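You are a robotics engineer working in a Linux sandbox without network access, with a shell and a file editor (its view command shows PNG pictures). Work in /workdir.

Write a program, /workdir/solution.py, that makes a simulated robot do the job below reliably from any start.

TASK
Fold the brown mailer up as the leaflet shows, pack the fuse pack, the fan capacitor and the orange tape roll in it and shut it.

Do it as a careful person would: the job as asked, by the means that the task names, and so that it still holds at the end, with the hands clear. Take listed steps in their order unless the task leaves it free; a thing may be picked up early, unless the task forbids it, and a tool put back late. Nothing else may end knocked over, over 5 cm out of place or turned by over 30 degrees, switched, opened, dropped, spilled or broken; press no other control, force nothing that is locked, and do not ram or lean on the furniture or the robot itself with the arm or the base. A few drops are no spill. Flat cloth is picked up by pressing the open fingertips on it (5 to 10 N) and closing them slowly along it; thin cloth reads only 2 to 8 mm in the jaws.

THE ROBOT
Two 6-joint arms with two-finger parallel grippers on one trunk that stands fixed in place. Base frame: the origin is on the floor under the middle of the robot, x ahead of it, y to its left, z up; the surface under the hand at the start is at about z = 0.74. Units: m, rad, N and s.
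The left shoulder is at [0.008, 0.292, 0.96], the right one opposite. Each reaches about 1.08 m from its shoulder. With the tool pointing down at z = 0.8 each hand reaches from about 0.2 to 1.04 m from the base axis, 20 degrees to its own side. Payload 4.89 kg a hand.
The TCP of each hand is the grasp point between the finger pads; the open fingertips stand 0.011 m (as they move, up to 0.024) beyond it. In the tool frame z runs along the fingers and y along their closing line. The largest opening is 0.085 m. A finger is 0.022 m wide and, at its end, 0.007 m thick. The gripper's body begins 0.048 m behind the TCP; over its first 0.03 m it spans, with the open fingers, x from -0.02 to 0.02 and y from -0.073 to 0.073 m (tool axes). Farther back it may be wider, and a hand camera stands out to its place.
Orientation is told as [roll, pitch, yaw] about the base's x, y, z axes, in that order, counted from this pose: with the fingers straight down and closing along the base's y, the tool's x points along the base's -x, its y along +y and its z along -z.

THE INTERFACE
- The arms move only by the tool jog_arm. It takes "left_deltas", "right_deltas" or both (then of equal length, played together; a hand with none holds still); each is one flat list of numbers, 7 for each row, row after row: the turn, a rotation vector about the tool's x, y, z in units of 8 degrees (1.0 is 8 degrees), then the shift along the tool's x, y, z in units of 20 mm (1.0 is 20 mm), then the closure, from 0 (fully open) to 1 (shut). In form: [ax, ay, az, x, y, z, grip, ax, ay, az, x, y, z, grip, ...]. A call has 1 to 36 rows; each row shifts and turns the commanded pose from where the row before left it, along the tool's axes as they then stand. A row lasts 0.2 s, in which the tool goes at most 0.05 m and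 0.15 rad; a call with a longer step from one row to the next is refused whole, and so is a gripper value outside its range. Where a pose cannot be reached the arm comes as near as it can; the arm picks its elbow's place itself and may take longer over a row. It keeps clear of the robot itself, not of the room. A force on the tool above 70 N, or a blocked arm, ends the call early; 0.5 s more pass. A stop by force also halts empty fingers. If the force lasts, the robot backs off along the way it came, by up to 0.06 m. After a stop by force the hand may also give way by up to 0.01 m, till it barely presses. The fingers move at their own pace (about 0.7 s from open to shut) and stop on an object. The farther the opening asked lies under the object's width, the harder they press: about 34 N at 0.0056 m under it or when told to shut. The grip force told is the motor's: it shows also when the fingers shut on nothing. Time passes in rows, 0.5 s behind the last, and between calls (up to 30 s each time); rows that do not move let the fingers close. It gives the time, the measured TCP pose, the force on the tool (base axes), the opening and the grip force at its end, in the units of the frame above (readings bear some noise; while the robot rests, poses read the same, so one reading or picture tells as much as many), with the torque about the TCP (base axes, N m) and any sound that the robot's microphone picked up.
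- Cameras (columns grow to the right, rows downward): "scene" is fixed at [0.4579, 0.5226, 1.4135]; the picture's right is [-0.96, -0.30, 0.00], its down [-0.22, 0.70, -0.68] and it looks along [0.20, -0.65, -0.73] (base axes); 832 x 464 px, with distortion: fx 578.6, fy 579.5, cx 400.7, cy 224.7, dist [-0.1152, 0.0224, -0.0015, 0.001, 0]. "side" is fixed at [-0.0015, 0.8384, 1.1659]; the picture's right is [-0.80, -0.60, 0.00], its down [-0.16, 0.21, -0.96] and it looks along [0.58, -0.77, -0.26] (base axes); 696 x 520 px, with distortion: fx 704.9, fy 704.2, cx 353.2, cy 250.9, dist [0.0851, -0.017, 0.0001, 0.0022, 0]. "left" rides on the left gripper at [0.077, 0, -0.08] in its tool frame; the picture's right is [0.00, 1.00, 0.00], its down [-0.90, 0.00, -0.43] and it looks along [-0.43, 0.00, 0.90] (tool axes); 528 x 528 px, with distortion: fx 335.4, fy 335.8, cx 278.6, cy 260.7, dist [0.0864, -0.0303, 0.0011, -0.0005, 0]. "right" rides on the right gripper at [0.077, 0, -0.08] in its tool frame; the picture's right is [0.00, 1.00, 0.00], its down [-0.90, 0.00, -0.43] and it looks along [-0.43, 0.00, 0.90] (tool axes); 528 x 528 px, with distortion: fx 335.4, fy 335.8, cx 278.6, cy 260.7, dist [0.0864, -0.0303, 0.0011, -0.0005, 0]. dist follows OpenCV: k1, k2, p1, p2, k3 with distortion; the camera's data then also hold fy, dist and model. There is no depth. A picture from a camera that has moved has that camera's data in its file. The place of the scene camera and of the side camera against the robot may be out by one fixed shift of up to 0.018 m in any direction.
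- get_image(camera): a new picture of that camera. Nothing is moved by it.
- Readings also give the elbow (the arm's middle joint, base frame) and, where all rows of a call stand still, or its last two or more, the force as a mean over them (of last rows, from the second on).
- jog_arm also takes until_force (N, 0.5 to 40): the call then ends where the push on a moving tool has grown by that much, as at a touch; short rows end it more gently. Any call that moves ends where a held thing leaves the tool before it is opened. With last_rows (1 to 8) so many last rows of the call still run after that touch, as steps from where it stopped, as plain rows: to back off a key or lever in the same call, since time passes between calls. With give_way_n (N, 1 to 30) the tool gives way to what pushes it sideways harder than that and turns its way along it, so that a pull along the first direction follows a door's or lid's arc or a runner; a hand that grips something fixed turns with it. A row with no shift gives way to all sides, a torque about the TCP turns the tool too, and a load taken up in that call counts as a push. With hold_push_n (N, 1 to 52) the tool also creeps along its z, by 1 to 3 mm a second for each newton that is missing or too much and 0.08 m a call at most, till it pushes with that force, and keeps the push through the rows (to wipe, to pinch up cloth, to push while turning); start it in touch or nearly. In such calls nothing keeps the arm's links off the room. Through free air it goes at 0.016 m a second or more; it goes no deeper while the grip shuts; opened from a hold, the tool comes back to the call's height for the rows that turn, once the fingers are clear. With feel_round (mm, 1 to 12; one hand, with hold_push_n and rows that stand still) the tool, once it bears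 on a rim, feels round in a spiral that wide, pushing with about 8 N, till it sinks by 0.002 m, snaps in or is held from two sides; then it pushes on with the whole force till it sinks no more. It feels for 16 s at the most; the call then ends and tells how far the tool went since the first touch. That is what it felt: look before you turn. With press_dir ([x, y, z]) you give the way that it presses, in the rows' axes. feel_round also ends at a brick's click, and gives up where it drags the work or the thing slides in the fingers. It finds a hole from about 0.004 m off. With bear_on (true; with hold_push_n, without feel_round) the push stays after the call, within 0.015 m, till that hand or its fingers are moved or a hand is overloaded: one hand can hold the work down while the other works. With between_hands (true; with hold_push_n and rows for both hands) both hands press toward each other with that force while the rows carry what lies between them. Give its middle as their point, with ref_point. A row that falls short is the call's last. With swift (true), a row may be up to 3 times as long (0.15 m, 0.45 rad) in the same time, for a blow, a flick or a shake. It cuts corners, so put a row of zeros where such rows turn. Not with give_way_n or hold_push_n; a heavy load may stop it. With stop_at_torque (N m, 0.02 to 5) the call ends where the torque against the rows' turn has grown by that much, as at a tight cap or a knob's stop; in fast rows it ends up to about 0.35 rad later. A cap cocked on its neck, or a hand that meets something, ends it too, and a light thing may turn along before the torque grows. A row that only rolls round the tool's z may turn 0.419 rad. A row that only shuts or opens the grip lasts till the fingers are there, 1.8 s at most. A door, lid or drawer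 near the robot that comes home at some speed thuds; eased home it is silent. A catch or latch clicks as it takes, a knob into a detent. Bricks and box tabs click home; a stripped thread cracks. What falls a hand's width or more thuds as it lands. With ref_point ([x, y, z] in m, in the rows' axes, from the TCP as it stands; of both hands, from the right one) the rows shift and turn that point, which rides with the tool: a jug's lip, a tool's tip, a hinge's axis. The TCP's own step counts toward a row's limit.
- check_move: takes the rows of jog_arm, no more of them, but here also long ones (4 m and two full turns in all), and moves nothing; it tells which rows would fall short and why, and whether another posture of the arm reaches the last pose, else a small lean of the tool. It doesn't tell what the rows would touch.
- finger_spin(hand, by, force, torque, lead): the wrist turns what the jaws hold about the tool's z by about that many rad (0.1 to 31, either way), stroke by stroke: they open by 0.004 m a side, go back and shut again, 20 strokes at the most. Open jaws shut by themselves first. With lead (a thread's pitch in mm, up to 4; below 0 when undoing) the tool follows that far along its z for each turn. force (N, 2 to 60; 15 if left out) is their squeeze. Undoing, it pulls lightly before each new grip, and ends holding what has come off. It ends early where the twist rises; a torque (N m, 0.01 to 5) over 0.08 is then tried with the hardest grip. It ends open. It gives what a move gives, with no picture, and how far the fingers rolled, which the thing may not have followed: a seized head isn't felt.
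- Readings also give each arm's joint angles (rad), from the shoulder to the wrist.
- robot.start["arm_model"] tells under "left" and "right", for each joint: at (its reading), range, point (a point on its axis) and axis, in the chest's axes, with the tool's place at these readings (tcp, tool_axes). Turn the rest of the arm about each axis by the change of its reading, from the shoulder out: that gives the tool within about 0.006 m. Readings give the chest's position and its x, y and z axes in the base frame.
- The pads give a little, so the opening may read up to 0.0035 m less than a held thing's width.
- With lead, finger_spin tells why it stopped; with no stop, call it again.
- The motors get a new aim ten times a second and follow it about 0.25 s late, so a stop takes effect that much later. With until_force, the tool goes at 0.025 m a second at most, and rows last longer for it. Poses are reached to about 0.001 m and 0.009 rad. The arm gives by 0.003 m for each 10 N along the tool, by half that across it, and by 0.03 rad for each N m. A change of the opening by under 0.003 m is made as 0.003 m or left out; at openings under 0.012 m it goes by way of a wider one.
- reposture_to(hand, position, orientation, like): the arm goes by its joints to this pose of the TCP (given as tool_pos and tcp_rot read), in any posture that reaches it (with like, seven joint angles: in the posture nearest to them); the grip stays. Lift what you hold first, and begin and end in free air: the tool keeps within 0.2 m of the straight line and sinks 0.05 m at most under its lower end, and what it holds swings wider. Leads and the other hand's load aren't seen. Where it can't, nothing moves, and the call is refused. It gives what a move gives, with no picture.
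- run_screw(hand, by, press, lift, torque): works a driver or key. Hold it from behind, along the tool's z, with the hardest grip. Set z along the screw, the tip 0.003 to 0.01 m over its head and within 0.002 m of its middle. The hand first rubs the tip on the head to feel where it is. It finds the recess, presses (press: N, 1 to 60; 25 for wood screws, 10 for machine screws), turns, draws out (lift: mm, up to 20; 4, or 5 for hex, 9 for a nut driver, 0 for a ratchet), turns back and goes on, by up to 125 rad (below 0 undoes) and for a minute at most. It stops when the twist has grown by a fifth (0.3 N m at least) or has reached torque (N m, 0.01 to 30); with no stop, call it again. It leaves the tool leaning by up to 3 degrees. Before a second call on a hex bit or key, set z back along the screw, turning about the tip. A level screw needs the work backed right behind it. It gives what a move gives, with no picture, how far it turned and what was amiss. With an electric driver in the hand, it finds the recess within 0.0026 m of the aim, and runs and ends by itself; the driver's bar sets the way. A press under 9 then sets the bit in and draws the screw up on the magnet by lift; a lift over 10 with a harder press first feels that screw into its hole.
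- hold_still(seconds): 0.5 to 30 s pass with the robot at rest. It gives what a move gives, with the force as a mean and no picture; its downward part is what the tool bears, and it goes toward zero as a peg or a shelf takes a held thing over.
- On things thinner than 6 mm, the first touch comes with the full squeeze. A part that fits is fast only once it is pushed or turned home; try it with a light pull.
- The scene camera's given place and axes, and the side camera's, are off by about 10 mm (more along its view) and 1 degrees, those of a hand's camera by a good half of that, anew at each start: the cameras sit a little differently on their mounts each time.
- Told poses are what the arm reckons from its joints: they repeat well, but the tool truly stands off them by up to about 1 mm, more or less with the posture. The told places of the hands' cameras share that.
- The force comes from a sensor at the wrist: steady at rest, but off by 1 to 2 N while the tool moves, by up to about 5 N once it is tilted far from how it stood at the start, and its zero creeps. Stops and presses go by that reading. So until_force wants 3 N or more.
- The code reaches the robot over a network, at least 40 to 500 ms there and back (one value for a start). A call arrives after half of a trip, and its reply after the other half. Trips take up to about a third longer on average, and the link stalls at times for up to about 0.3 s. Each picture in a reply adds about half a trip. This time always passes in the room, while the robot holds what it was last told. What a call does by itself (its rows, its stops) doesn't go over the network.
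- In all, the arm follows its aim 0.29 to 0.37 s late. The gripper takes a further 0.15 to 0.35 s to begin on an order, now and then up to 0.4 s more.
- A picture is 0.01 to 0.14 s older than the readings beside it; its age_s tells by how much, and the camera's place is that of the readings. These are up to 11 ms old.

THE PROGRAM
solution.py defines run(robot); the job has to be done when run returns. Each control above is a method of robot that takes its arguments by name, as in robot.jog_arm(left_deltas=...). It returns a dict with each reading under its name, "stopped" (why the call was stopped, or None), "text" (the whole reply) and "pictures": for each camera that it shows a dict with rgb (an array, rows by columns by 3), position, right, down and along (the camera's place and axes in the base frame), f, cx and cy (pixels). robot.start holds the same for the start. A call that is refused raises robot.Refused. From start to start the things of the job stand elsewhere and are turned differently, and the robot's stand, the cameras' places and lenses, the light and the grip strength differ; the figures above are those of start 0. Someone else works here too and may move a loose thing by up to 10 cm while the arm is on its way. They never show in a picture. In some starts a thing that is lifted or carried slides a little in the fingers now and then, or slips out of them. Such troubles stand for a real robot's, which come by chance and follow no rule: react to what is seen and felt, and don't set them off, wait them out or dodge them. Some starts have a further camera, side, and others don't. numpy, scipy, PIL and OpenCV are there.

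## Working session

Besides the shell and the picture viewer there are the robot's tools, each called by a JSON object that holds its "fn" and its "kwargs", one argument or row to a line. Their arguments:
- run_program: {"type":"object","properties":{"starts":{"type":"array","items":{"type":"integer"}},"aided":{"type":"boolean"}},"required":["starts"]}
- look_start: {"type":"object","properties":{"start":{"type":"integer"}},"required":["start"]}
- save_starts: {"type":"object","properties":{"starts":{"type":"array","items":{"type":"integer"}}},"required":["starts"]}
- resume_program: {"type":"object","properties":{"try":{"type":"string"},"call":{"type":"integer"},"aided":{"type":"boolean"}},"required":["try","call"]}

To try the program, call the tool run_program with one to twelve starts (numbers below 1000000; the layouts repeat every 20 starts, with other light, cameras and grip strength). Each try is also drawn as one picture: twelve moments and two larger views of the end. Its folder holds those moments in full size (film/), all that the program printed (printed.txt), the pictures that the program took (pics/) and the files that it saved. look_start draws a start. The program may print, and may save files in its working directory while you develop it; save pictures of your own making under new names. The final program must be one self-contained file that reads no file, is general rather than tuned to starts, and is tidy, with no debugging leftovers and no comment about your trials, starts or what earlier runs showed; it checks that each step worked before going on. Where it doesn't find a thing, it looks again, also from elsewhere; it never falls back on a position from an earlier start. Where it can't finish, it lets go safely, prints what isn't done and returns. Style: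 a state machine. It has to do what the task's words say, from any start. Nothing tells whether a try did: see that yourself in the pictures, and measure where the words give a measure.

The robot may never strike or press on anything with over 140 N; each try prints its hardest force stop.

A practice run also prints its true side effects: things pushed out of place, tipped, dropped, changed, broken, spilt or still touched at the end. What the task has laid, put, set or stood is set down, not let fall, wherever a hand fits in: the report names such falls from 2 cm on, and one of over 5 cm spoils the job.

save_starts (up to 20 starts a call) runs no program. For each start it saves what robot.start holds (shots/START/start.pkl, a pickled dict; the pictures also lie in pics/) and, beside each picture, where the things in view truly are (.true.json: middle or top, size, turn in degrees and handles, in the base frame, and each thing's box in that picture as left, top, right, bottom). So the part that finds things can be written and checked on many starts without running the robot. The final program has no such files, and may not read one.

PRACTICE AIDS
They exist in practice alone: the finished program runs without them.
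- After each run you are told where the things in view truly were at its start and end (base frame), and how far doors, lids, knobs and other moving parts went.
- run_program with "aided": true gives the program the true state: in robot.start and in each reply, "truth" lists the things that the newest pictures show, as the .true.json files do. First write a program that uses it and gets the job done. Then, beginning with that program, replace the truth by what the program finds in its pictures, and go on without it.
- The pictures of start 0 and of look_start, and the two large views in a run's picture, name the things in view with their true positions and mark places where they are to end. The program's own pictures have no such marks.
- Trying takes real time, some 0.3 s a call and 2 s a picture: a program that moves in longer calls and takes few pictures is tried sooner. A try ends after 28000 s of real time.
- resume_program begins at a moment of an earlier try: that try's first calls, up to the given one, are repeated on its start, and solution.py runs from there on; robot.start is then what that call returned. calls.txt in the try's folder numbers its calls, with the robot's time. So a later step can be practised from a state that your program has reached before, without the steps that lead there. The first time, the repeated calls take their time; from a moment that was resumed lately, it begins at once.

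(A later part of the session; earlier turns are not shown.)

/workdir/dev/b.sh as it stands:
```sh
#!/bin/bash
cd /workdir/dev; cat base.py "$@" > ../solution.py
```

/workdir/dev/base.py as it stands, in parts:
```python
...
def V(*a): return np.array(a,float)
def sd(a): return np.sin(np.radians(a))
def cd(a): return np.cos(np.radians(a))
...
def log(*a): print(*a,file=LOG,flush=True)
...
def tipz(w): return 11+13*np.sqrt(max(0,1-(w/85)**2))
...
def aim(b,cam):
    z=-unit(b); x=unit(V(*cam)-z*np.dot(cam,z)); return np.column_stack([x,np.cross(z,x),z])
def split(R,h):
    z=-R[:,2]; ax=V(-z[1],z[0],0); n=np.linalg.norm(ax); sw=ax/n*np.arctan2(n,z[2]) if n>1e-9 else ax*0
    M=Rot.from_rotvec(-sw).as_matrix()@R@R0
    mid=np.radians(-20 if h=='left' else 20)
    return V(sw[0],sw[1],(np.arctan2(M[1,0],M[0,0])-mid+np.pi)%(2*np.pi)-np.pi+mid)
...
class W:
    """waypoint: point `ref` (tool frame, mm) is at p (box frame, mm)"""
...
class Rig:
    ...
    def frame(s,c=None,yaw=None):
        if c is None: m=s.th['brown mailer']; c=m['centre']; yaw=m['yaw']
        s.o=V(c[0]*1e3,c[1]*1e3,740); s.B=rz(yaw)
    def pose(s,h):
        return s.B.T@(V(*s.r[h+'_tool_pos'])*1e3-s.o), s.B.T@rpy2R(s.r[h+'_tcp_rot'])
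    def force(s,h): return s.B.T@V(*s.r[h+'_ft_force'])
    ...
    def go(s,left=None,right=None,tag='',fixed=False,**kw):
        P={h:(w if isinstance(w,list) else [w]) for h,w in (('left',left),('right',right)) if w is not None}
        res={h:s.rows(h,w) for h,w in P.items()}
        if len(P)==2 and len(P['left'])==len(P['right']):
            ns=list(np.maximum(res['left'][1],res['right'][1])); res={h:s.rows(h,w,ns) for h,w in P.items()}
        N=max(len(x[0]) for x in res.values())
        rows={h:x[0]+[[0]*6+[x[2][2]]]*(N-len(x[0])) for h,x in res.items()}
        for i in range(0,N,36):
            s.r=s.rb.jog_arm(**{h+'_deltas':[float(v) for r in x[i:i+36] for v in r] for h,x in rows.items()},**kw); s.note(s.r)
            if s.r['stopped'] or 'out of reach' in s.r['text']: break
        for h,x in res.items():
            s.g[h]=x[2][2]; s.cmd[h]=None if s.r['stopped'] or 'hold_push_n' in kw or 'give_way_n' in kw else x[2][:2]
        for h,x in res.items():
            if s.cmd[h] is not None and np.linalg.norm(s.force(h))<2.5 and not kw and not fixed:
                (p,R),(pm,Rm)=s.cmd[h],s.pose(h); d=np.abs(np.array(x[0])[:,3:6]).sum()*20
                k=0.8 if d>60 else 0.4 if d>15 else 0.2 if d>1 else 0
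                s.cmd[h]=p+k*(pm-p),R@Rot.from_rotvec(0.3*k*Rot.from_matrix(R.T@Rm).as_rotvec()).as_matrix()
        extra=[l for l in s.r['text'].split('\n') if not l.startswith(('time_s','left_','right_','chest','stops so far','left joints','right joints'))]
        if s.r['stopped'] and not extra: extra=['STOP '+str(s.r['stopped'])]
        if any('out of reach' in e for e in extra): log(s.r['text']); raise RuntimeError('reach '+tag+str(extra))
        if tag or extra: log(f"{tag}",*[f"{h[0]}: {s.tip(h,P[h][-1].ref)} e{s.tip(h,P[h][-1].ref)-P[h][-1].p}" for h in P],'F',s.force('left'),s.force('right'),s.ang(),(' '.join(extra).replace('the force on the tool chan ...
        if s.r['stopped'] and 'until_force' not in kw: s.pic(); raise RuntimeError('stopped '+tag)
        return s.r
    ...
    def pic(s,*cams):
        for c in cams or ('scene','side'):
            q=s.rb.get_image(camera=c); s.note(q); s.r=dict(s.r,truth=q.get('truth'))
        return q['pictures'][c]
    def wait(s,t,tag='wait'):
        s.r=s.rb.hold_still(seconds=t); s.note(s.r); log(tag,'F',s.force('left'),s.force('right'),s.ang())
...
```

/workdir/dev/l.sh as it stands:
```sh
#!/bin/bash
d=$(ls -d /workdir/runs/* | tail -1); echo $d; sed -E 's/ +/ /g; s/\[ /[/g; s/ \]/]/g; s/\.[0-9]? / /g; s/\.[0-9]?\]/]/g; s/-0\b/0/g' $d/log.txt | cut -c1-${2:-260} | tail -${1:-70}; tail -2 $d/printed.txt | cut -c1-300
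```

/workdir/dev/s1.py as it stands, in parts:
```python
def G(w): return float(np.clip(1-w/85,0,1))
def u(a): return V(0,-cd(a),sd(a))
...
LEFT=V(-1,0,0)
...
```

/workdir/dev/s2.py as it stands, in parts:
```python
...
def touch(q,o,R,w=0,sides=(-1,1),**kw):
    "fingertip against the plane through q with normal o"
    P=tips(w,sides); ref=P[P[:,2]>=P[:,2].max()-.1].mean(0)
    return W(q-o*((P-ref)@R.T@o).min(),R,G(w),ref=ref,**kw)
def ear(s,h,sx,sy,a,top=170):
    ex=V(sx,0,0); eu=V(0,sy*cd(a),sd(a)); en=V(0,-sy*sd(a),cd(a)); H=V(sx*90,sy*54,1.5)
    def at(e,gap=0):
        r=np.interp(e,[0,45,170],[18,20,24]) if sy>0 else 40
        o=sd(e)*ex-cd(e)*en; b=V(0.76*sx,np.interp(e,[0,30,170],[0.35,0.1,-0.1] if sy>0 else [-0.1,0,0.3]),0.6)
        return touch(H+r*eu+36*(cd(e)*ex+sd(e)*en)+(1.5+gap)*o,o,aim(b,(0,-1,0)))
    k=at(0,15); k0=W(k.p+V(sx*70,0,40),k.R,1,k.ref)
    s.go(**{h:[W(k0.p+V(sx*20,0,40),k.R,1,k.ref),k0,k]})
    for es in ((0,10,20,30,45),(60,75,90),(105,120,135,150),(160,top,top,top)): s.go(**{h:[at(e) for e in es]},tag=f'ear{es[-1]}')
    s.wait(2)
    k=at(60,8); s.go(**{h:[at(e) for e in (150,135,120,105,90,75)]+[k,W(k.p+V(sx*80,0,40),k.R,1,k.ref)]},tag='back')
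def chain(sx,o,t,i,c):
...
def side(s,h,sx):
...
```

```bash
cd /workdir; cat > dev/m.py <<'E'
import sys,glob,cv2,numpy as np
d=sorted(glob.glob('/workdir/runs/*'))[-1]
if sys.argv[1].isdigit() and len(sys.argv[1])==3: d=glob.glob(f'/workdir/runs/{sys.argv[1]}_*')[0]; sys.argv.pop(1)
pat=sys.argv[1]; n=int(sys.argv[2]); H=int(sys.argv[3]) if len(sys.argv)>3 else 400
fs=sorted(glob.glob(f'{d}/pics/*{pat}*.png'))[-n:]
ims=[cv2.imread(f) for f in fs]; ims=[cv2.resize(i,(i.shape[1]*H//i.shape[0],H),interpolation=cv2.INTER_AREA) for i in ims]
rows=[[]]
for i in ims:
    if sum(x.shape[1] for x in rows[-1])+i.shape[1]>1500: rows.append([])
    rows[-1].append(i)
rows=[np.hstack(r) for r in rows]; Wd=max(r.shape[1] for r in rows)
cv2.imwrite('/workdir/v.png',np.vstack([np.pad(r,((0,0),(0,Wd-r.shape[1]),(0,0))) for r in rows])); print([f.split('/')[-1] for f in fs])
E
python3 dev/m.py _s 2 420; tail -4 runs/025_start3/calls.txt; tail -2 runs/025_start3/log.txt | cut -c150-
```

```text
['084_scene.png', '085_side.png']
62 121.9 s jog_arm
63 123.9 s jog_arm
64 124.1 s get_image
65 124.5 s get_image

in row 3 (right hand): the held thing left the tool; the commanded pose is now the measured one
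```

View /workdir/v.png

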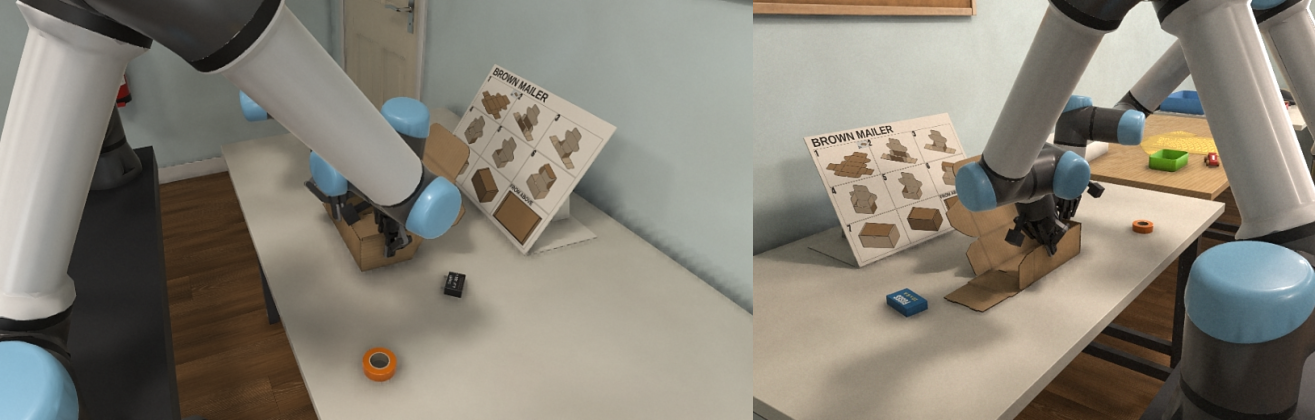

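```bash
cd /workdir; python3 - <<'E'
s=open('dev/base.py').read()
s=s.replace("""        if s.r['stopped'] and 'until_force' not in kw""","""        if s.r['stopped'] and 'left the tool' in s.r['text']:
            import re
            done=i+int(re.search(r'in row (\\d+)',s.r['text']).group(1))-1
            rest={h:P[h][min(len(P[h])-1,int(np.searchsorted(np.cumsum(res[h][1]),done,side='right'))):] for h in P}
            return s.go(**rest,tag=tag+'+',fixed=fixed,**kw)
        if s.r['stopped'] and 'until_force' not in kw""")
open('dev/base.py','w').write(s)
E
cat > dev/e9.py <<'E'
def run(robot):
    s=Rig(robot); s.frame([0.581,0.002],-92); h='right'
    def T(t): return aim((sd(t),0,cd(t)),(0,-1,0))
    def k(w,tau,z=28,x=94.5): return W((x-w/2,0,z),T(tau),G(w) if w>3 else 1,(0,0,tipz(w)),v=5)
    s.g[h]=G(s.r['right_width']*1e3)
    for w in (18,14,12,10,8):
        s.go(right=[k(w,3)]*3,tag=f'w{w}'); log(s.r['right_width'],s.r['right_grasp_force'])
    q=k(10,3);q.g=1; s.go(right=[q]*4,tag='shut'); log(s.r['right_width'],s.r['right_grasp_force'])
    for z in (26,24,22):
        q=k(10,3,z);q.g=1; s.go(right=[q]*3,tag=f'z{z}')
    q=k(10,3,26);q.g=G(30); s.go(right=[q]*4,tag='open')
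    q=k(30,3,110,104); s.go(right=[q],tag='up'); s.pic('right','scene')
    p,R=s.pose('left'); s.go(left=[W(p,R,G(25),(0,0,0))]*4+[W(p-R[:,2]*80,R,G(25),(0,0,0))],tag='Lfree'); s.wait(3);s.pic('left','side','scene')
E
dev/b.sh s1.py s2.py e9.py
```

```text
(no output)
```

{"fn": "resume_program", "kwargs": {
  "try": "025_start3",
  "call": 63,
  "aided": true
}}

```text
start 3: the program ran to its end; ended at 154 s after 19 calls; force stops 0; side effects: none; picture: runs/026_start3/film.png
truly, at the start (base frame, m): brown mailer middle [0.502, -0.002, 0.741], turned -92.0 degrees; fuse pack middle [0.675, 0.303, 0.749], turned -14.0 degrees; brown mailer inside top [0.506, -0.002, 0.743], turned -92.0 degrees; fan capacitor middle [0.686, -0.216, 0.749], turned 53.0 degrees; orange tape roll middle [0.462, -0.308, 0.749], turned -75.0 degrees; brown mailer left lid wing middle [0.684, 0.102, 0.741], turned to 0.0 degrees (shut 90.0, open 0.0); brown mailer left back ear middle [0.594, 0.109, 0.741], turned to 0.0 degrees (shut 90.0, open 0.0); brown mailer left inner wall middle [0.508, 0.207, 0.741], turned to 0.0 degrees (shut 90.0, open 0.0); brown mailer left wall top middle [0.507, 0.168, 0.741], turned to 0.0 degrees (shut 90.0, open 0.0); brown mailer left outer wall middle [0.506, 0.128, 0.741], turned to -0.0 degrees (shut 90.0, open 0.0); brown mailer lid middle [0.682, -0.007, 0.741], turned to -0.0 degrees (shut 90.0, open 0.0); brown mailer tuck flap middle [0.767, -0.01, 0.741], turned to -0.0 degrees (shut 90.0, open 0.0); brown mailer back wall middle [0.593, -0.005, 0.741], turned to -0.0 degrees (shut 90.0, open 0.0); mailer leaflet middle [0.956, 0.023, 0.873], turned -94.0 degrees; brown mailer left front ear middle [0.416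, 0.114, 0.741], turned to -0.0 degrees (shut 90.0, open 0.0); brown mailer right inner wall middle [0.496, -0.211, 0.741], turned to 0.0 degrees (shut 90.0, open 0.0)
truly, at the end (base frame, m): brown mailer middle [0.585, 0.003, 0.742], turned -92.0 degrees; fuse pack middle [0.675, 0.303, 0.749], turned -14.0 degrees; brown mailer inside top [0.589, 0.002, 0.743], turned -92.0 degrees; fan capacitor middle [0.662, -0.197, 0.749], turned 48.0 degrees; orange tape roll middle [0.462, -0.308, 0.749], turned -75.0 degrees; brown mailer right inner wall middle [0.581, -0.103, 0.818], turned to 69.9 degrees (shut 90.0, open 0.0); brown mailer right wall top middle [0.579, -0.136, 0.802], turned to 38.8 degrees (shut 90.0, open 0.0); brown mailer right front ear middle [0.537, -0.086, 0.783], turned to 89.3 degrees (shut 90.0, open 0.0); brown mailer right back ear middle [0.63, -0.091, 0.784], turned to 85.1 degrees (shut 90.0, open 0.0); brown mailer right outer wall middle [0.58, -0.114, 0.77], turned to 51.0 degrees (shut 90.0, open 0.0); brown mailer left front ear middle [0.523, 0.119, 0.774], turned to 0.1 degrees (shut 90.0, open 0.0); brown mailer right lid wing middle [0.691, -0.111, 0.853], turned to 0.1 degrees (shut 90.0, open 0.0); brown mailer front wall middle [0.518, 0.006, 0.775], turned to 68.1 degrees (shut 90.0, open 0.0); brown mailer lid middle [0.696, -0.002, 0.853], turned to -0.0 degrees (shut 90.0, open 0.0); brown mailer back wall middle [0.656, 0.0, 0.774], turned to 62.8 degrees (shut 90.0, open 0.0); brown mailer left outer wall middle [0.591, 0.133, 0.741], turned to -0.0 degrees (shut 90.0, open 0.0)
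truly, parts that move: brown mailer left lid wing turns from 90 (shut) to 0 (open) degrees: 0 at the start, 0 to 0.1 on the way, 0.1 at the end; brown mailer left back ear turns from 90 (shut) to 0 (open) degrees: 0 at the start, 0 to 0.1 on the way, 0.1 at the end; brown mailer left inner wall turns from 90 (shut) to 0 (open) degrees: 0 at the start, 0 to 0 on the way, 0 at the end; brown mailer left wall top turns from 90 (shut) to 0 (open) degrees: 0 at the start, 0 to 0.4 on the way, 0.4 at the end; brown mailer left outer wall turns from 90 (shut) to 0 (open) degrees: -0 at the start, -0 to 2.5 on the way, -0 at the end; brown mailer lid turns from 90 (shut) to 0 (open) degrees: -0 at the start, -0.1 to 0.1 on the way, -0 at the end; brown mailer tuck flap turns from 90 (shut) to 0 (open) degrees: -0 at the start, -0 to -0 on the way, -0 at the end; brown mailer back wall turns from 90 (shut) to 0 (open) degrees: -0 at the start, -0 to 73.5 on the way, 62.8 at the end
```

```bash
cd /workdir; dev/l.sh 50 240; python3 dev/m.py '' 5 400
```

```text
/workdir/runs/026_start3
w18 r: [86 0 28] e[0 0 0] F [1 1 0] [-1 0 2] F90 B60 rfe90 rbe90 ro89 rt67 ri103 |[0 0 2] -92 t0 
0.0172 1.4
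w14 r: [87 0 27] e[0 0 0] F [1 1 0] [-1 0 0] F90 B60 rfe90 rbe90 ro90 rt65 ri108 |[0 0 2] -92 t0 stopped in row 3 (right hand): the held thing left the tool; the commanded pose is now the measured one
w14+ r: [87 0 27] e[0 0 0] F [0 0 0] [0 0 0] F90 B60 rfe90 rbe90 ro90 rt65 ri108 |[0 0 2] -92 t0 
0.0152 1.8
w12 r: [88 0 27] e[0 0 0] F [0 0 0] [0 0 0] F90 B60 rfe90 rbe90 ro90 rt65 ri110 |[0 -1 2] -92 t0 
0.0132 2.5
w10 r: [89 0 27] e[0 0 0] F [1 1 0] [-1 0 0] F90 B60 rfe90 rbe90 ro90 rt63 ri114 |[0 0 2] -92 t0 
0.0112 2.5
w8 r: [89 0 27] e[0 0 0] F [2 1 0] [-2 0 0] F90 B61 rfe90 rbe90 ro90 rt63 ri117 |[0 0 2] -92 t0 
0.0104 8.6
shut r: [89 0 27] e[0 0 0] F [2 1 1] [-1 0 0] F90 B61 rfe90 rbe90 ro90 rt63 ri117 |[0 0 2] -92 t0 
0.0104 21.9
z26 r: [89 0 27] e[0 0 1] F [1 0 2] [-1 0 3] F90 B61 rfe90 rbe90 ro90 rt63 ri117 |[0 0 2] -92 t0 
z24 r: [89 0 27] e[0 0 3] F [3 1 0] [-1 -3 8] F90 B61 rfe90 rbe90 ro90 rt63 ri117 |[0 0 2] -92 t0 
z22 r: [89 0 27] e[0 0 5] F [2 2 0] [-1 -2 10] F90 B61 rfe90 rbe90 ro90 rt63 ri117 |[0 0 2] -92 t0 
open r: [89 0 26] e[0 0 0] F [0 0 0] [0 0 0] F90 B61 rfe89 rbe89 ro89 rt58 ri108 |[0 -1 2] -92 t0 
up r: [89 0 110] e[0 0 0] F [0 0 0] [0 0 0] F90 B61 rfe89 rbe85 ro51 rt39 ri70 |[0 0 2] -92 t0 
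Lfree l: [-71 -54 137] e[0 0 0] F [0 0 -1] [0 0 0] F68 B63 rfe89 rbe85 ro51 rt39 ri70 |[-1 4 2] -92 t0 
wait F [0 0 -1] [0 0 0] F68 B63 rfe89 rbe85 ro51 rt39 ri70 |[-1 4 2] -92 t0
['101_right.png', '102_scene.png', '105_left.png', '106_side.png', '107_scene.png']
```

View /workdir/v.png

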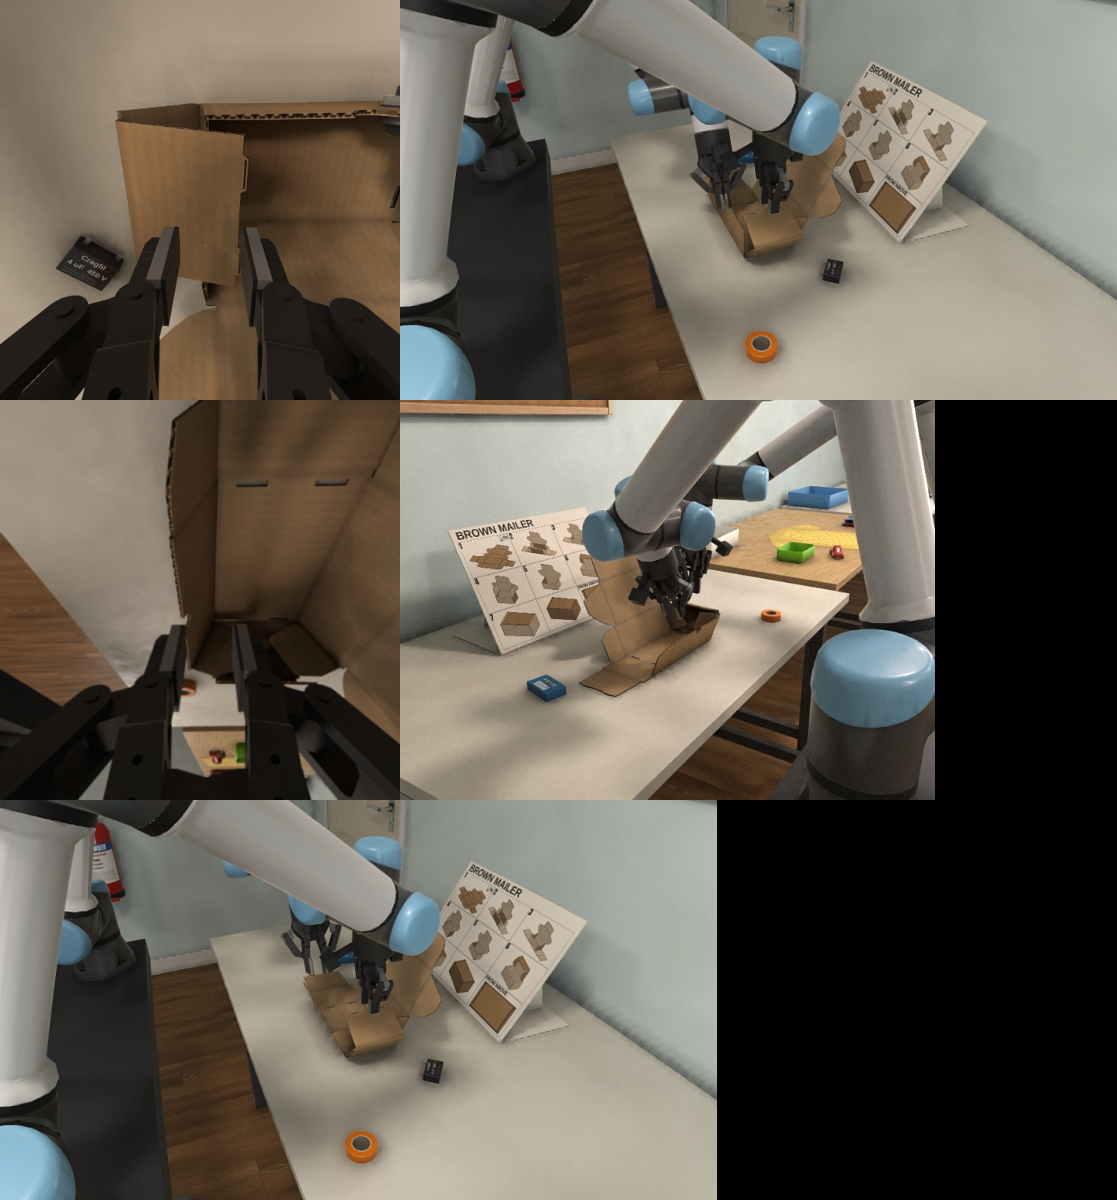

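```bash
cd /workdir; cat > dev/e9.py <<'E'
def run(robot):
    s=Rig(robot); s.frame([0.581,0.002],-92); h='right'
    def T(t): return aim((sd(t),0,cd(t)),(0,-1,0))
    def k(w,tau,z=28,x=94.5): return W((x-w/2,0,z),T(tau),G(w) if w>3 else 1,(0,0,tipz(w)),v=5)
    s.g[h]=1; s.pic('right')
    p,R=s.pose('left'); s.go(left=[W(p,R,G(25),(0,0,0))]*4+[W(p-R[:,2]*80,R,G(25),(0,0,0))],tag='Lfree')
    def at(a,gap=0):
        eu=V(0,cd(a),sd(a)); o=V(0,sd(a),-cd(a))
        return touch(V(-105,54,1.5)+60*eu+(1.5+gap)*o,o,aim((-0.76,0.45,0.47),(0,-1,0)))
    q=at(60,15); s.go(left=[W(q.p+V(-90,0,90),q.R,1,q.ref),W(q.p+V(-60,0,20),q.R,1,q.ref),q])
    for a in (65,70,75,80,85,90,94): s.go(left=[at(a)]*2,tag=f'{a}')
    for w in (14,20,30,20,12,10):
        s.go(right=[k(w,3,30)]*3,tag=f'w{w}')
    q=k(10,3,30);q.g=1; s.go(right=[q]*4,tag='shut'); log(s.r['right_width'],s.r['right_grasp_force'])
    s.go(left=[at(80),at(70),at(60,10)],tag='Lback')
    q=k(10,3,30);q.g=G(30); s.go(right=[q]*4,tag='open')
    q=k(30,3,110,104); s.go(right=[q],tag='up'); s.pic('right','scene')
E
dev/b.sh s1.py s2.py e9.py; sed -n 64,72p runs/026_start3/calls.txt | tr '\n' ';'
```

```text
64 125.6 s jog_arm;65 127.5 s jog_arm;66 128.6 s jog_arm;67 130.0 s jog_arm;68 131.5 s jog_arm;69 133.0 s jog_arm;70 135.0 s jog_arm;71 136.5 s jog_arm;72 137.9 s jog_arm;
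```

{"fn": "resume_program", "kwargs": {
  "try": "026_start3",
  "call": 70,
  "aided": true
}}

```text
start 3: the program ran to its end; ended at 173 s after 22 calls; force stops 0; side effects: pk box right side is still touched; pk box right inner is still touched; pk box left dust is still touched; picture: runs/027_start3/film.png
truly, at the start (base frame, m): brown mailer middle [0.502, -0.002, 0.741], turned -92.0 degrees; fuse pack middle [0.675, 0.303, 0.749], turned -14.0 degrees; brown mailer inside top [0.506, -0.002, 0.743], turned -92.0 degrees; fan capacitor middle [0.686, -0.216, 0.749], turned 53.0 degrees; orange tape roll middle [0.462, -0.308, 0.749], turned -75.0 degrees; brown mailer left lid wing middle [0.684, 0.102, 0.741], turned to 0.0 degrees (shut 90.0, open 0.0); brown mailer left back ear middle [0.594, 0.109, 0.741], turned to 0.0 degrees (shut 90.0, open 0.0); brown mailer left inner wall middle [0.508, 0.207, 0.741], turned to 0.0 degrees (shut 90.0, open 0.0); brown mailer left wall top middle [0.507, 0.168, 0.741], turned to 0.0 degrees (shut 90.0, open 0.0); brown mailer left outer wall middle [0.506, 0.128, 0.741], turned to -0.0 degrees (shut 90.0, open 0.0); brown mailer lid middle [0.682, -0.007, 0.741], turned to -0.0 degrees (shut 90.0, open 0.0); brown mailer tuck flap middle [0.767, -0.01, 0.741], turned to -0.0 degrees (shut 90.0, open 0.0); brown mailer back wall middle [0.593, -0.005, 0.741], turned to -0.0 degrees (shut 90.0, open 0.0); mailer leaflet middle [0.956, 0.023, 0.873], turned -94.0 degrees; brown mailer left front ear middle [0.416, 0.114, 0.741], turned to -0.0 degrees (shut 90.0, open 0.0); brown mailer right inner wall middle [0.496, -0.211, 0.741], turned to 0.0 degrees (shut 90.0, open 0.0)
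truly, at the end (base frame, m): brown mailer middle [0.542, -0.015, 0.805], turned -81.0 degrees; fuse pack middle [0.675, 0.303, 0.749], turned -14.0 degrees; fan capacitor middle [0.662, -0.197, 0.749], turned 48.0 degrees; orange tape roll middle [0.462, -0.308, 0.749], turned -75.0 degrees; brown mailer right wall top middle [0.6, -0.088, 0.878], turned to 50.2 degrees (shut 90.0, open 0.0); brown mailer right inner wall middle [0.58, -0.075, 0.853], turned to 100.9 degrees (shut 90.0, open 0.0); brown mailer right outer wall middle [0.578, -0.098, 0.848], turned to 88.8 degrees (shut 90.0, open 0.0); brown mailer right front ear middle [0.549, -0.095, 0.872], turned to 89.2 degrees (shut 90.0, open 0.0); brown mailer left lid wing middle [0.672, 0.12, 0.82], turned to 1.4 degrees (shut 90.0, open 0.0); brown mailer right back ear middle [0.616, -0.092, 0.825], turned to 89.3 degrees (shut 90.0, open 0.0); brown mailer front wall middle [0.514, -0.009, 0.869], turned to 78.5 degrees (shut 90.0, open 0.0); brown mailer left back ear middle [0.595, 0.105, 0.777], turned to 12.6 degrees (shut 90.0, open 0.0); brown mailer lid middle [0.69, 0.014, 0.836], turned to 0.4 degrees (shut 90.0, open 0.0); brown mailer back wall middle [0.616, -0.005, 0.791], turned to 68.2 degrees (shut 90.0, open 0.0); brown mailer right lid wing middle [0.706, -0.093, 0.853], turned to 0.1 degrees (shut 90.0, open 0.0); brown mailer tuck flap middle [0.761, 0.032, 0.88], turned to 0.0 degrees (shut 90.0, open 0.0)
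truly, parts that move: brown mailer left lid wing turns from 90 (shut) to 0 (open) degrees: 0 at the start, 0 to 10 on the way, 1.4 at the end; brown mailer left back ear turns from 90 (shut) to 0 (open) degrees: 0 at the start, 0 to 31.7 on the way, 12.6 at the end; brown mailer left inner wall turns from 90 (shut) to 0 (open) degrees: 0 at the start, 0 to 0 on the way, 0 at the end; brown mailer left wall top turns from 90 (shut) to 0 (open) degrees: 0 at the start, 0 to 0.4 on the way, 0.4 at the end; brown mailer left outer wall turns from 90 (shut) to 0 (open) degrees: -0 at the start, -0.2 to 0.2 on the way, 0.1 at the end; brown mailer lid turns from 90 (shut) to 0 (open) degrees: -0 at the start, -0 to 0.5 on the way, 0.4 at the end; brown mailer tuck flap turns from 90 (shut) to 0 (open) degrees: -0 at the start, -0 to -0 on the way, 0 at the end; brown mailer back wall turns from 90 (shut) to 0 (open) degrees: -0 at the start, -0 to 68.2 on the way, 68.2 at the end
```

```bash
cd /workdir; dev/l.sh 50 240
```

```text
/workdir/runs/027_start3
Lfree l: [-72 -55 137] e[-1 0 0] F [0 0 -1] [0 0 0] F90 B61 rfe90 rbe90 ro90 rt63 ri117 |[-1 -1 6] -92 t3 
65 l: [-105 91 49] e[0 0 0] F [0 2 -1] [0 0 0] F90 B61 lw5 rfe90 rbe90 ro90 rt63 ri117 |[-1 -1 6] -92 t3 
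70 l: [-105 86 53] e[0 0 0] F [1 3 -2] [0 0 0] F90 B61 lbe2 lw6 rfe90 rbe90 ro90 rt63 ri117 |[-1 -2 7] -91 t4 
75 l: [-105 81 56] e[0 0 0] F [0 4 -2] [1 -1 0] F90 B62 lbe8 lw7 rfe90 rbe90 ro90 rt63 ri117 |[-1 -4 8] -91 t4 
80 l: [-106 76 58] e[-1 0 0] F [0 5 -2] [1 -3 0] F89 B62 lbe12 lw7 rfe90 rbe90 ro90 rt63 ri117 |[-2 -5 9] -90 t4 
85 l: [-106 70 60] e[-1 0 0] F [-1 5 -2] [2 -3 0] F89 B62 lbe20 lw8 rfe90 rbe90 ro90 rt63 ri117 |[-2 -7 9] -89 t4 
90 l: [-106 64 61] e[-1 0 0] F [-1 5 -1] [2 -3 1] F89 B62 lbe26 lw9 rfe90 rbe90 ro90 rt63 ri117 |[-2 -9 9] -88 t4 
94 l: [-106 60 62] e[-1 0 0] F [-1 6 -2] [2 -3 0] F89 B63 lbe32 lw10 rfe90 rbe90 ro90 rt63 ri117 |[-2 -10 9] -87 t5 
w14 r: [88 1 29] e[0 1 0] F [0 2 -1] [0 0 0] F80 B64 lbe13 lw1 rfe90 rbe90 ro90 rt58 ri119 |[1 -16 2] -82 t1 
w20 r: [84 0 29] e[0 0 0] F [1 2 -1] [0 0 0] F80 B65 lbe13 lw1 rfe90 rbe90 ro90 rt57 ri114 |[0 -16 2] -82 t0 
w30 r: [79 0 30] e[0 0 0] F [0 2 0] [1 0 0] F78 B66 lbe13 lw1 rfe89 rbe89 ro89 rt56 ri103 |[-1 -15 1] -82 t0 
w20 r: [84 0 30] e[0 0 0] F [2 2 0] [0 0 0] F78 B67 lbe12 lw1 rfe89 rbe89 ro90 rt56 ri113 |[0 -15 2] -82 t0 
w12 r: [88 0 29] e[0 0 0] F [0 2 0] [1 0 0] F78 B67 lbe12 lw1 rfe90 rbe90 ro90 rt56 ri120 |[2 -15 2] -83 t0 
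w10 r: [89 0 29] e[0 0 0] F [1 3 0] [0 0 0] F78 B67 lbe12 lw1 rfe90 rbe90 ro90 rt56 ri122 |[1 -14 1] -83 t0 
shut r: [89 0 29] e[0 0 0] F [2 3 1] [0 0 0] F78 B67 lbe12 lw1 rfe90 rbe90 ro90 rt58 ri122 |[2 -15 2] -83 t0 
0.0132 22.7
Lback l: [-105 105 40] e[0 0 0] F [1 0 -1] [0 0 0] F79 B67 lbe13 lw1 rfe90 rbe90 ro90 rt58 ri121 |[-2 0 5] -92 t2 
open r: [89 0 29] e[0 0 0] F [1 0 -1] [0 0 0] F79 B67 lbe13 lw1 rfe89 rbe90 ro89 rt51 ri104 |[9 0 1] -92 t0 
up r: [88 0 109] e[0 0 0] F [1 1 -1] [0 0 0] F78 B68 lbe13 lw1 rfe89 rbe89 ro89 rt50 ri101 |[18 -38 65] -81 t38 
```

```bash
cd /workdir; cat > dev/s3.py <<'E'
def front(t,X=-30,sl=25,r=42): return W(V(X,-54,1.5)+r*u(t),aim(u(t)*cd(sl)+LEFT*sd(sl),LEFT),1)
def backpush(a,gap=0,X=None):
    eu=V(0,cd(a),sd(a)); o=V(0,sd(a),-cd(a)); A=[60,90,130,165]
    f=lambda v:np.interp(a,A,v)
    R=aim((f([.6,.6,.5,.45]),f([.65,.5,.3,.25]),f([.45,.6,.8,.85])),(f([.7,.7,1,1]),f([-.7,-.7,-.5,0]),0))
    return touch(V(f([65,50,25,15]) if X is None else X,54,1.5)+58*eu+(1.5+gap)*o,o,R)
def overfold(s,top=165):
    k=backpush(55,12)
    s.go(left=front(50),right=[W(k.p+V(160,0,100),k.R,1,k.ref),W(k.p+V(110,0,10),k.R,1,k.ref),k],tag='behind')
    for A in ((60,70,80,90),(100,110,120,130,135),(140,145,150,150),(155,155),(160,160),(165,165),(170,170),(175,175)):
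        s.go(right=[backpush(a) for a in A],tag=f'b{A[-1]}')
        if s.force('right')[2]>22: break
    s.wait(3); s.pic()
    k=backpush(80,10)
    s.go(right=[backpush(a) for a in range(A[-1]-5,79,-8)]+[k,W(k.p+V(70,10,0),k.R,1,k.ref)],tag='back')
    s.go(left=front(90),tag='f90')
E
python3 - <<'E'
s=open('/workdir/dev/s2.py').read()
s=s.replace("np.interp(e,[0,30,170],[0.35,0.1,-0.1] if sy>0","np.interp(e,[0,30,170],[0.15,0,-0.3] if sy>0")
a=s.index("    k=at(0,15)"); b=s.index("        s.go" if 0 else "    s.wait(2)\n")
s=s[:a]+'''    e0=-55 if sy>0 else 0
    k=at(e0,15); k0=W(k.p+V(sx*70,sy*20,40),k.R,1,k.ref)
    s.go(**{h:[k0,W(k.p+V(sx*20,sy*10,10),k.R,1,k.ref),k]})
    for es in (list(range(e0,46,11)),(60,75,90),(105,120,135,150),(160,top,top,top)): s.go(**{h:[at(e) for e in es]},tag=f'ear{es[-1]}')
'''+s[b:]
open('/workdir/dev/s2.py','w').write(s)
E
cat > dev/e9.py <<'E'
def run(robot):
    s=Rig(robot); s.frame([0.58,0.0],-92); s.pic()
    overfold(s); s.pic()
    ear(s,'right',1,1,90); s.go(right=W((200,-20,120),s.pose('right')[1])); ear(s,'right',1,-1,90); s.pic()
    side(s,'right',1)
E
dev/b.sh s1.py s2.py s3.py e9.py
```

```text
(no output)
```

{"fn": "resume_program", "kwargs": {
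  "try": "024_start3",
  "call": 34,
  "aided": true
}}

```text
start 3: the program ran to its end; ended at 156 s after 50 calls; force stops 0; side effects: pk box front is still touched; picture: runs/028_start3/film.png
truly, at the start (base frame, m): brown mailer middle [0.502, -0.002, 0.741], turned -92.0 degrees; fuse pack middle [0.675, 0.303, 0.749], turned -14.0 degrees; brown mailer inside top [0.506, -0.002, 0.743], turned -92.0 degrees; fan capacitor middle [0.686, -0.216, 0.749], turned 53.0 degrees; orange tape roll middle [0.462, -0.308, 0.749], turned -75.0 degrees; brown mailer left lid wing middle [0.684, 0.102, 0.741], turned to 0.0 degrees (shut 90.0, open 0.0); brown mailer left back ear middle [0.594, 0.109, 0.741], turned to 0.0 degrees (shut 90.0, open 0.0); brown mailer left inner wall middle [0.508, 0.207, 0.741], turned to 0.0 degrees (shut 90.0, open 0.0); brown mailer left wall top middle [0.507, 0.168, 0.741], turned to 0.0 degrees (shut 90.0, open 0.0); brown mailer left outer wall middle [0.506, 0.128, 0.741], turned to -0.0 degrees (shut 90.0, open 0.0); brown mailer lid middle [0.682, -0.007, 0.741], turned to -0.0 degrees (shut 90.0, open 0.0); brown mailer tuck flap middle [0.767, -0.01, 0.741], turned to -0.0 degrees (shut 90.0, open 0.0); brown mailer back wall middle [0.593, -0.005, 0.741], turned to -0.0 degrees (shut 90.0, open 0.0); mailer leaflet middle [0.956, 0.023, 0.873], turned -94.0 degrees; brown mailer left front ear middle [0.416, 0.114, 0.741], turned to -0.0 degrees (shut 90.0, open 0.0); brown mailer right inner wall middle [0.496, -0.211, 0.741], turned to 0.0 degrees (shut 90.0, open 0.0)
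truly, at the end (base frame, m): brown mailer middle [0.58, 0.0, 0.743], turned -92.0 degrees; fuse pack middle [0.675, 0.303, 0.749], turned -14.0 degrees; brown mailer inside top [0.584, 0.0, 0.745], turned -92.0 degrees; fan capacitor middle [0.686, -0.216, 0.749], turned 53.0 degrees; orange tape roll middle [0.462, -0.308, 0.749], turned -75.0 degrees; brown mailer front wall middle [0.526, 0.003, 0.78], turned to 89.5 degrees (shut 90.0, open 0.0); brown mailer right inner wall middle [0.576, -0.106, 0.826], turned to 66.5 degrees (shut 90.0, open 0.0); brown mailer left front ear middle [0.531, 0.117, 0.776], turned to 0.1 degrees (shut 90.0, open 0.0); brown mailer right wall top middle [0.575, -0.138, 0.806], turned to 33.7 degrees (shut 90.0, open 0.0); brown mailer right lid wing middle [0.676, -0.11, 0.861], turned to 0.1 degrees (shut 90.0, open 0.0); brown mailer right back ear middle [0.619, -0.092, 0.786], turned to 85.4 degrees (shut 90.0, open 0.0); brown mailer right front ear middle [0.546, -0.088, 0.78], turned to 89.7 degrees (shut 90.0, open 0.0); brown mailer right outer wall middle [0.576, -0.115, 0.774], turned to 50.9 degrees (shut 90.0, open 0.0); brown mailer left outer wall middle [0.586, 0.13, 0.742], turned to 1.2 degrees (shut 90.0, open 0.0); brown mailer back wall middle [0.646, -0.002, 0.778], turned to 71.3 degrees (shut 90.0, open 0.0); brown mailer lid middle [0.681, -0.001, 0.86], turned to -7.7 degrees (shut 90.0, open 0.0)
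truly, parts that move: brown mailer left lid wing turns from 90 (shut) to 0 (open) degrees: 0 at the start, 0 to 0.1 on the way, 0.1 at the end; brown mailer left back ear turns from 90 (shut) to 0 (open) degrees: 0 at the start, -13.6 to 0 on the way, -10.7 at the end; brown mailer left inner wall turns from 90 (shut) to 0 (open) degrees: 0 at the start, 0 to 0 on the way, 0 at the end; brown mailer left wall top turns from 90 (shut) to 0 (open) degrees: 0 at the start, 0 to 0.7 on the way, 0.7 at the end; brown mailer left outer wall turns from 90 (shut) to 0 (open) degrees: -0 at the start, -0 to 2.1 on the way, 1.2 at the end; brown mailer lid turns from 90 (shut) to 0 (open) degrees: -0 at the start, -21.7 to 0.1 on the way, -7.7 at the end; brown mailer tuck flap turns from 90 (shut) to 0 (open) degrees: -0 at the start, -1 to -0 on the way, -1 at the end; brown mailer back wall turns from 90 (shut) to 0 (open) degrees: -0 at the start, -0 to 149.4 on the way, 71.3 at the end
```

```bash
cd /workdir; dev/l.sh 60 170
```

```text
/workdir/runs/028_start3
behind l: [-29 -81 33] e[0 0 0] r: [65 109 33] e[0 0 0] F [0 0 4] [0 0 0] F50 B64 |[-1 0 2] -92 t0 
b90 r: [50 66 59] e[0 0 0] F [0 0 4] [0 1 1] F52 B88 |[-1 0 4] -92 t2 
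b135 r: [24 19 48] e[0 0 1] F [0 0 4] [1 4 2] F54 B135 L-2 |[-1 0 5] -92 t4 
b150 r: [22 12 41] e[3 5 5] F [-2 -6 5] [5 14 10] F50 B141 L-9 rbe-7 |[-1 -3 1] -92 t0 
b155 r: [21 9 39] e[3 5 7] F [-3 -6 5] [9 12 16] F50 B144 L-13 rbe-15 |[-1 -3 1] -92 t0 
b160 r: [20 7 36] e[4 5 10] F [-2 -6 4] [9 10 23] F50 B147 L-18 T-1 rbe-22 |[-1 -3 1] -92 t0 
wait F [-3 -6 5] [10 8 19] F50 B149 L-21 T-1 rbe-30 |[-1 -3 1] -92 t0
back r: [125 95 55] e[0 0 0] F [0 -1 5] [0 0 0] F50 B86 L-8 rbe-14 |[0 0 2] -92 t0 
f90 l: [-29 -53 43] e[0 0 0] F [1 1 2] [0 0 0] F90 B84 L-8 lbe-14 rbe-14 |[0 0 1] -92 t0 
ear44 r: [123 36 21] e[0 0 0] F [0 -1 3] [0 3 -1] F90 B91 L-8 rbe41 |[0 -1 2] -93 t0 
ear90 r: [96 17 22] e[0 0 0] F [0 0 3] [1 2 0] F90 B92 L-8 rbe88 |[0 0 1] -93 t0 
ear150 r: [63 26 24] e[0 0 0] F [-1 0 3] [1 1 0] F90 B80 L-8 rbe142 |[-1 1 1] -92 t0 
ear170 r: [56 36 25] e[0 0 0] F [-1 1 3] [0 0 0] F90 B70 L-8 rbe154 |[-1 1 1] -92 t0 
wait F [-1 0 2] [0 0 0] F90 B70 L-8 rbe154 |[-1 1 1] -92 t0
back r: [202 32 61] e[0 0 0] F [-1 0 3] [0 1 0] F90 B70 lbe-14 rbe88 |[-1 0 1] -92 t0 
ear44 r: [123 -37 41] e[0 0 0] F [0 2 2] [0 0 0] F90 B71 lbe-14 rfe41 rbe88 |[-1 1 2] -91 t0 
ear90 r: [97 -18 41] e[0 0 0] F [-1 1 1] [0 0 0] F90 B71 lbe-14 rfe86 rbe88 |[-1 1 2] -92 t0 
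ear150 r: [63 -27 41] e[0 0 0] F [-1 0 1] [0 1 0] F90 B71 lbe-14 rfe149 rbe88 |[-1 0 2] -92 t0 
ear170 r: [56 -36 41] e[0 0 0] F [-1 0 2] [0 1 0] F90 B71 lbe-14 rfe168 rbe88 |[-1 0 1] -92 t0 
wait F [-1 0 2] [0 1 0] F90 B71 lbe-14 rfe168 rbe88 |[-1 0 1] -92 t0
back r: [202 -32 81] e[0 0 0] F [0 0 1] [0 1 0] F90 B71 lbe-14 rfe96 rbe88 |[0 0 2] -92 t0 
tilt l: [-45 -53 81] e[0 0 -1] r: [290 0 59] e[0 0 0] F [0 1 -1] [0 1 0] F84 B71 L-8 lbe-12 lo2 rfe96 rbe88 |[-1 0 15] -92 t7 
under r: [235 0 7] e[0 0 0] F [0 0 0] [0 2 0] F84 B71 lbe-11 lo2 rfe96 rbe88 |[-1 -1 15] -92 t7 
psi100 r: [166 0 76] e[0 0 1] F [-3 0 0] [3 2 1] F84 B71 lbe-11 rfe96 rbe88 ro42 rt8 ri7 |[-8 -2 10] -93 t6 
in r: [154 0 10] e[0 0 0] F [-1 1 0] [0 1 0] F86 B72 lbe-11 rfe96 rbe88 ro63 rt4 ri3 |[-10 0 12] -92 t6 
lowered l: [-40 -53 65] e[0 0 0] F [-2 0 2] [0 1 0] F90 B72 lbe-11 rfe96 rbe88 ro66 rt1 ri1 |[-3 1 2] -92 t0 
o45 r: [137 0 38] e[0 0 0] F [-1 0 1] [0 1 0] F90 B72 lbe-11 rfe96 rbe89 ro88 rt1 ri1 |[-2 1 2] -92 t0 
o75 r: [111 0 51] e[0 0 0] F [-2 0 0] [2 2 0] F90 B72 lbe-11 rfe96 rbe91 ro90 rt18 ri12 |[-3 1 2] -92 t0 
o89 r: [98 0 52] e[0 0 0] F [-2 1 0] [2 0 0] F90 B72 L-8 rfe96 rbe91 ro90 rt26 ri12 |[-3 0 2] -92 t0 
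t55 w0.0736 r: [43 0 68] e[0 0 1] F [-2 0 0] [0 1 2] F90 B72 L-8 rfe96 rbe98 ro90 rt68 ri39 |[-2 0 2] -92 t0 
t70 w0.0584 r: [54 0 45] e[0 0 0] F [0 1 0] [0 0 3] F90 B71 L-8 rfe96 rbe94 ro90 rt63 ri76 |[-1 0 2] -92 t0 
t85 w0.0413 r: [70 0 36] e[-2 0 5] F [2 1 0] [-6 0 10] F90 B71 L-8 rfe92 rbe89 ro89 rt60 ri103 |[-1 0 2] -92 t0 
t90 w0.0216 r: [78 0 33] e[-2 0 4] F [4 2 0] [-8 0 9] F89 B71 L-8 rfe90 rbe89 ro90 rt58 ri113 |[0 0 2] -92 t0 
shut r: [79 0 33] e[-1 0 3] F [4 2 1] [-6 -1 11] F89 B70 lbe-11 rfe90 rbe90 ro90 rt58 ri116 |[0 0 2] -92 t0 
0.014
free r: [101 0 145] e[0 0 0] F [0 1 1] [0 0 0] F90 B71 L-8 lo1 rfe90 rbe85 ro51 rt34 ri66 |[0 0 3] -92 t1 
```

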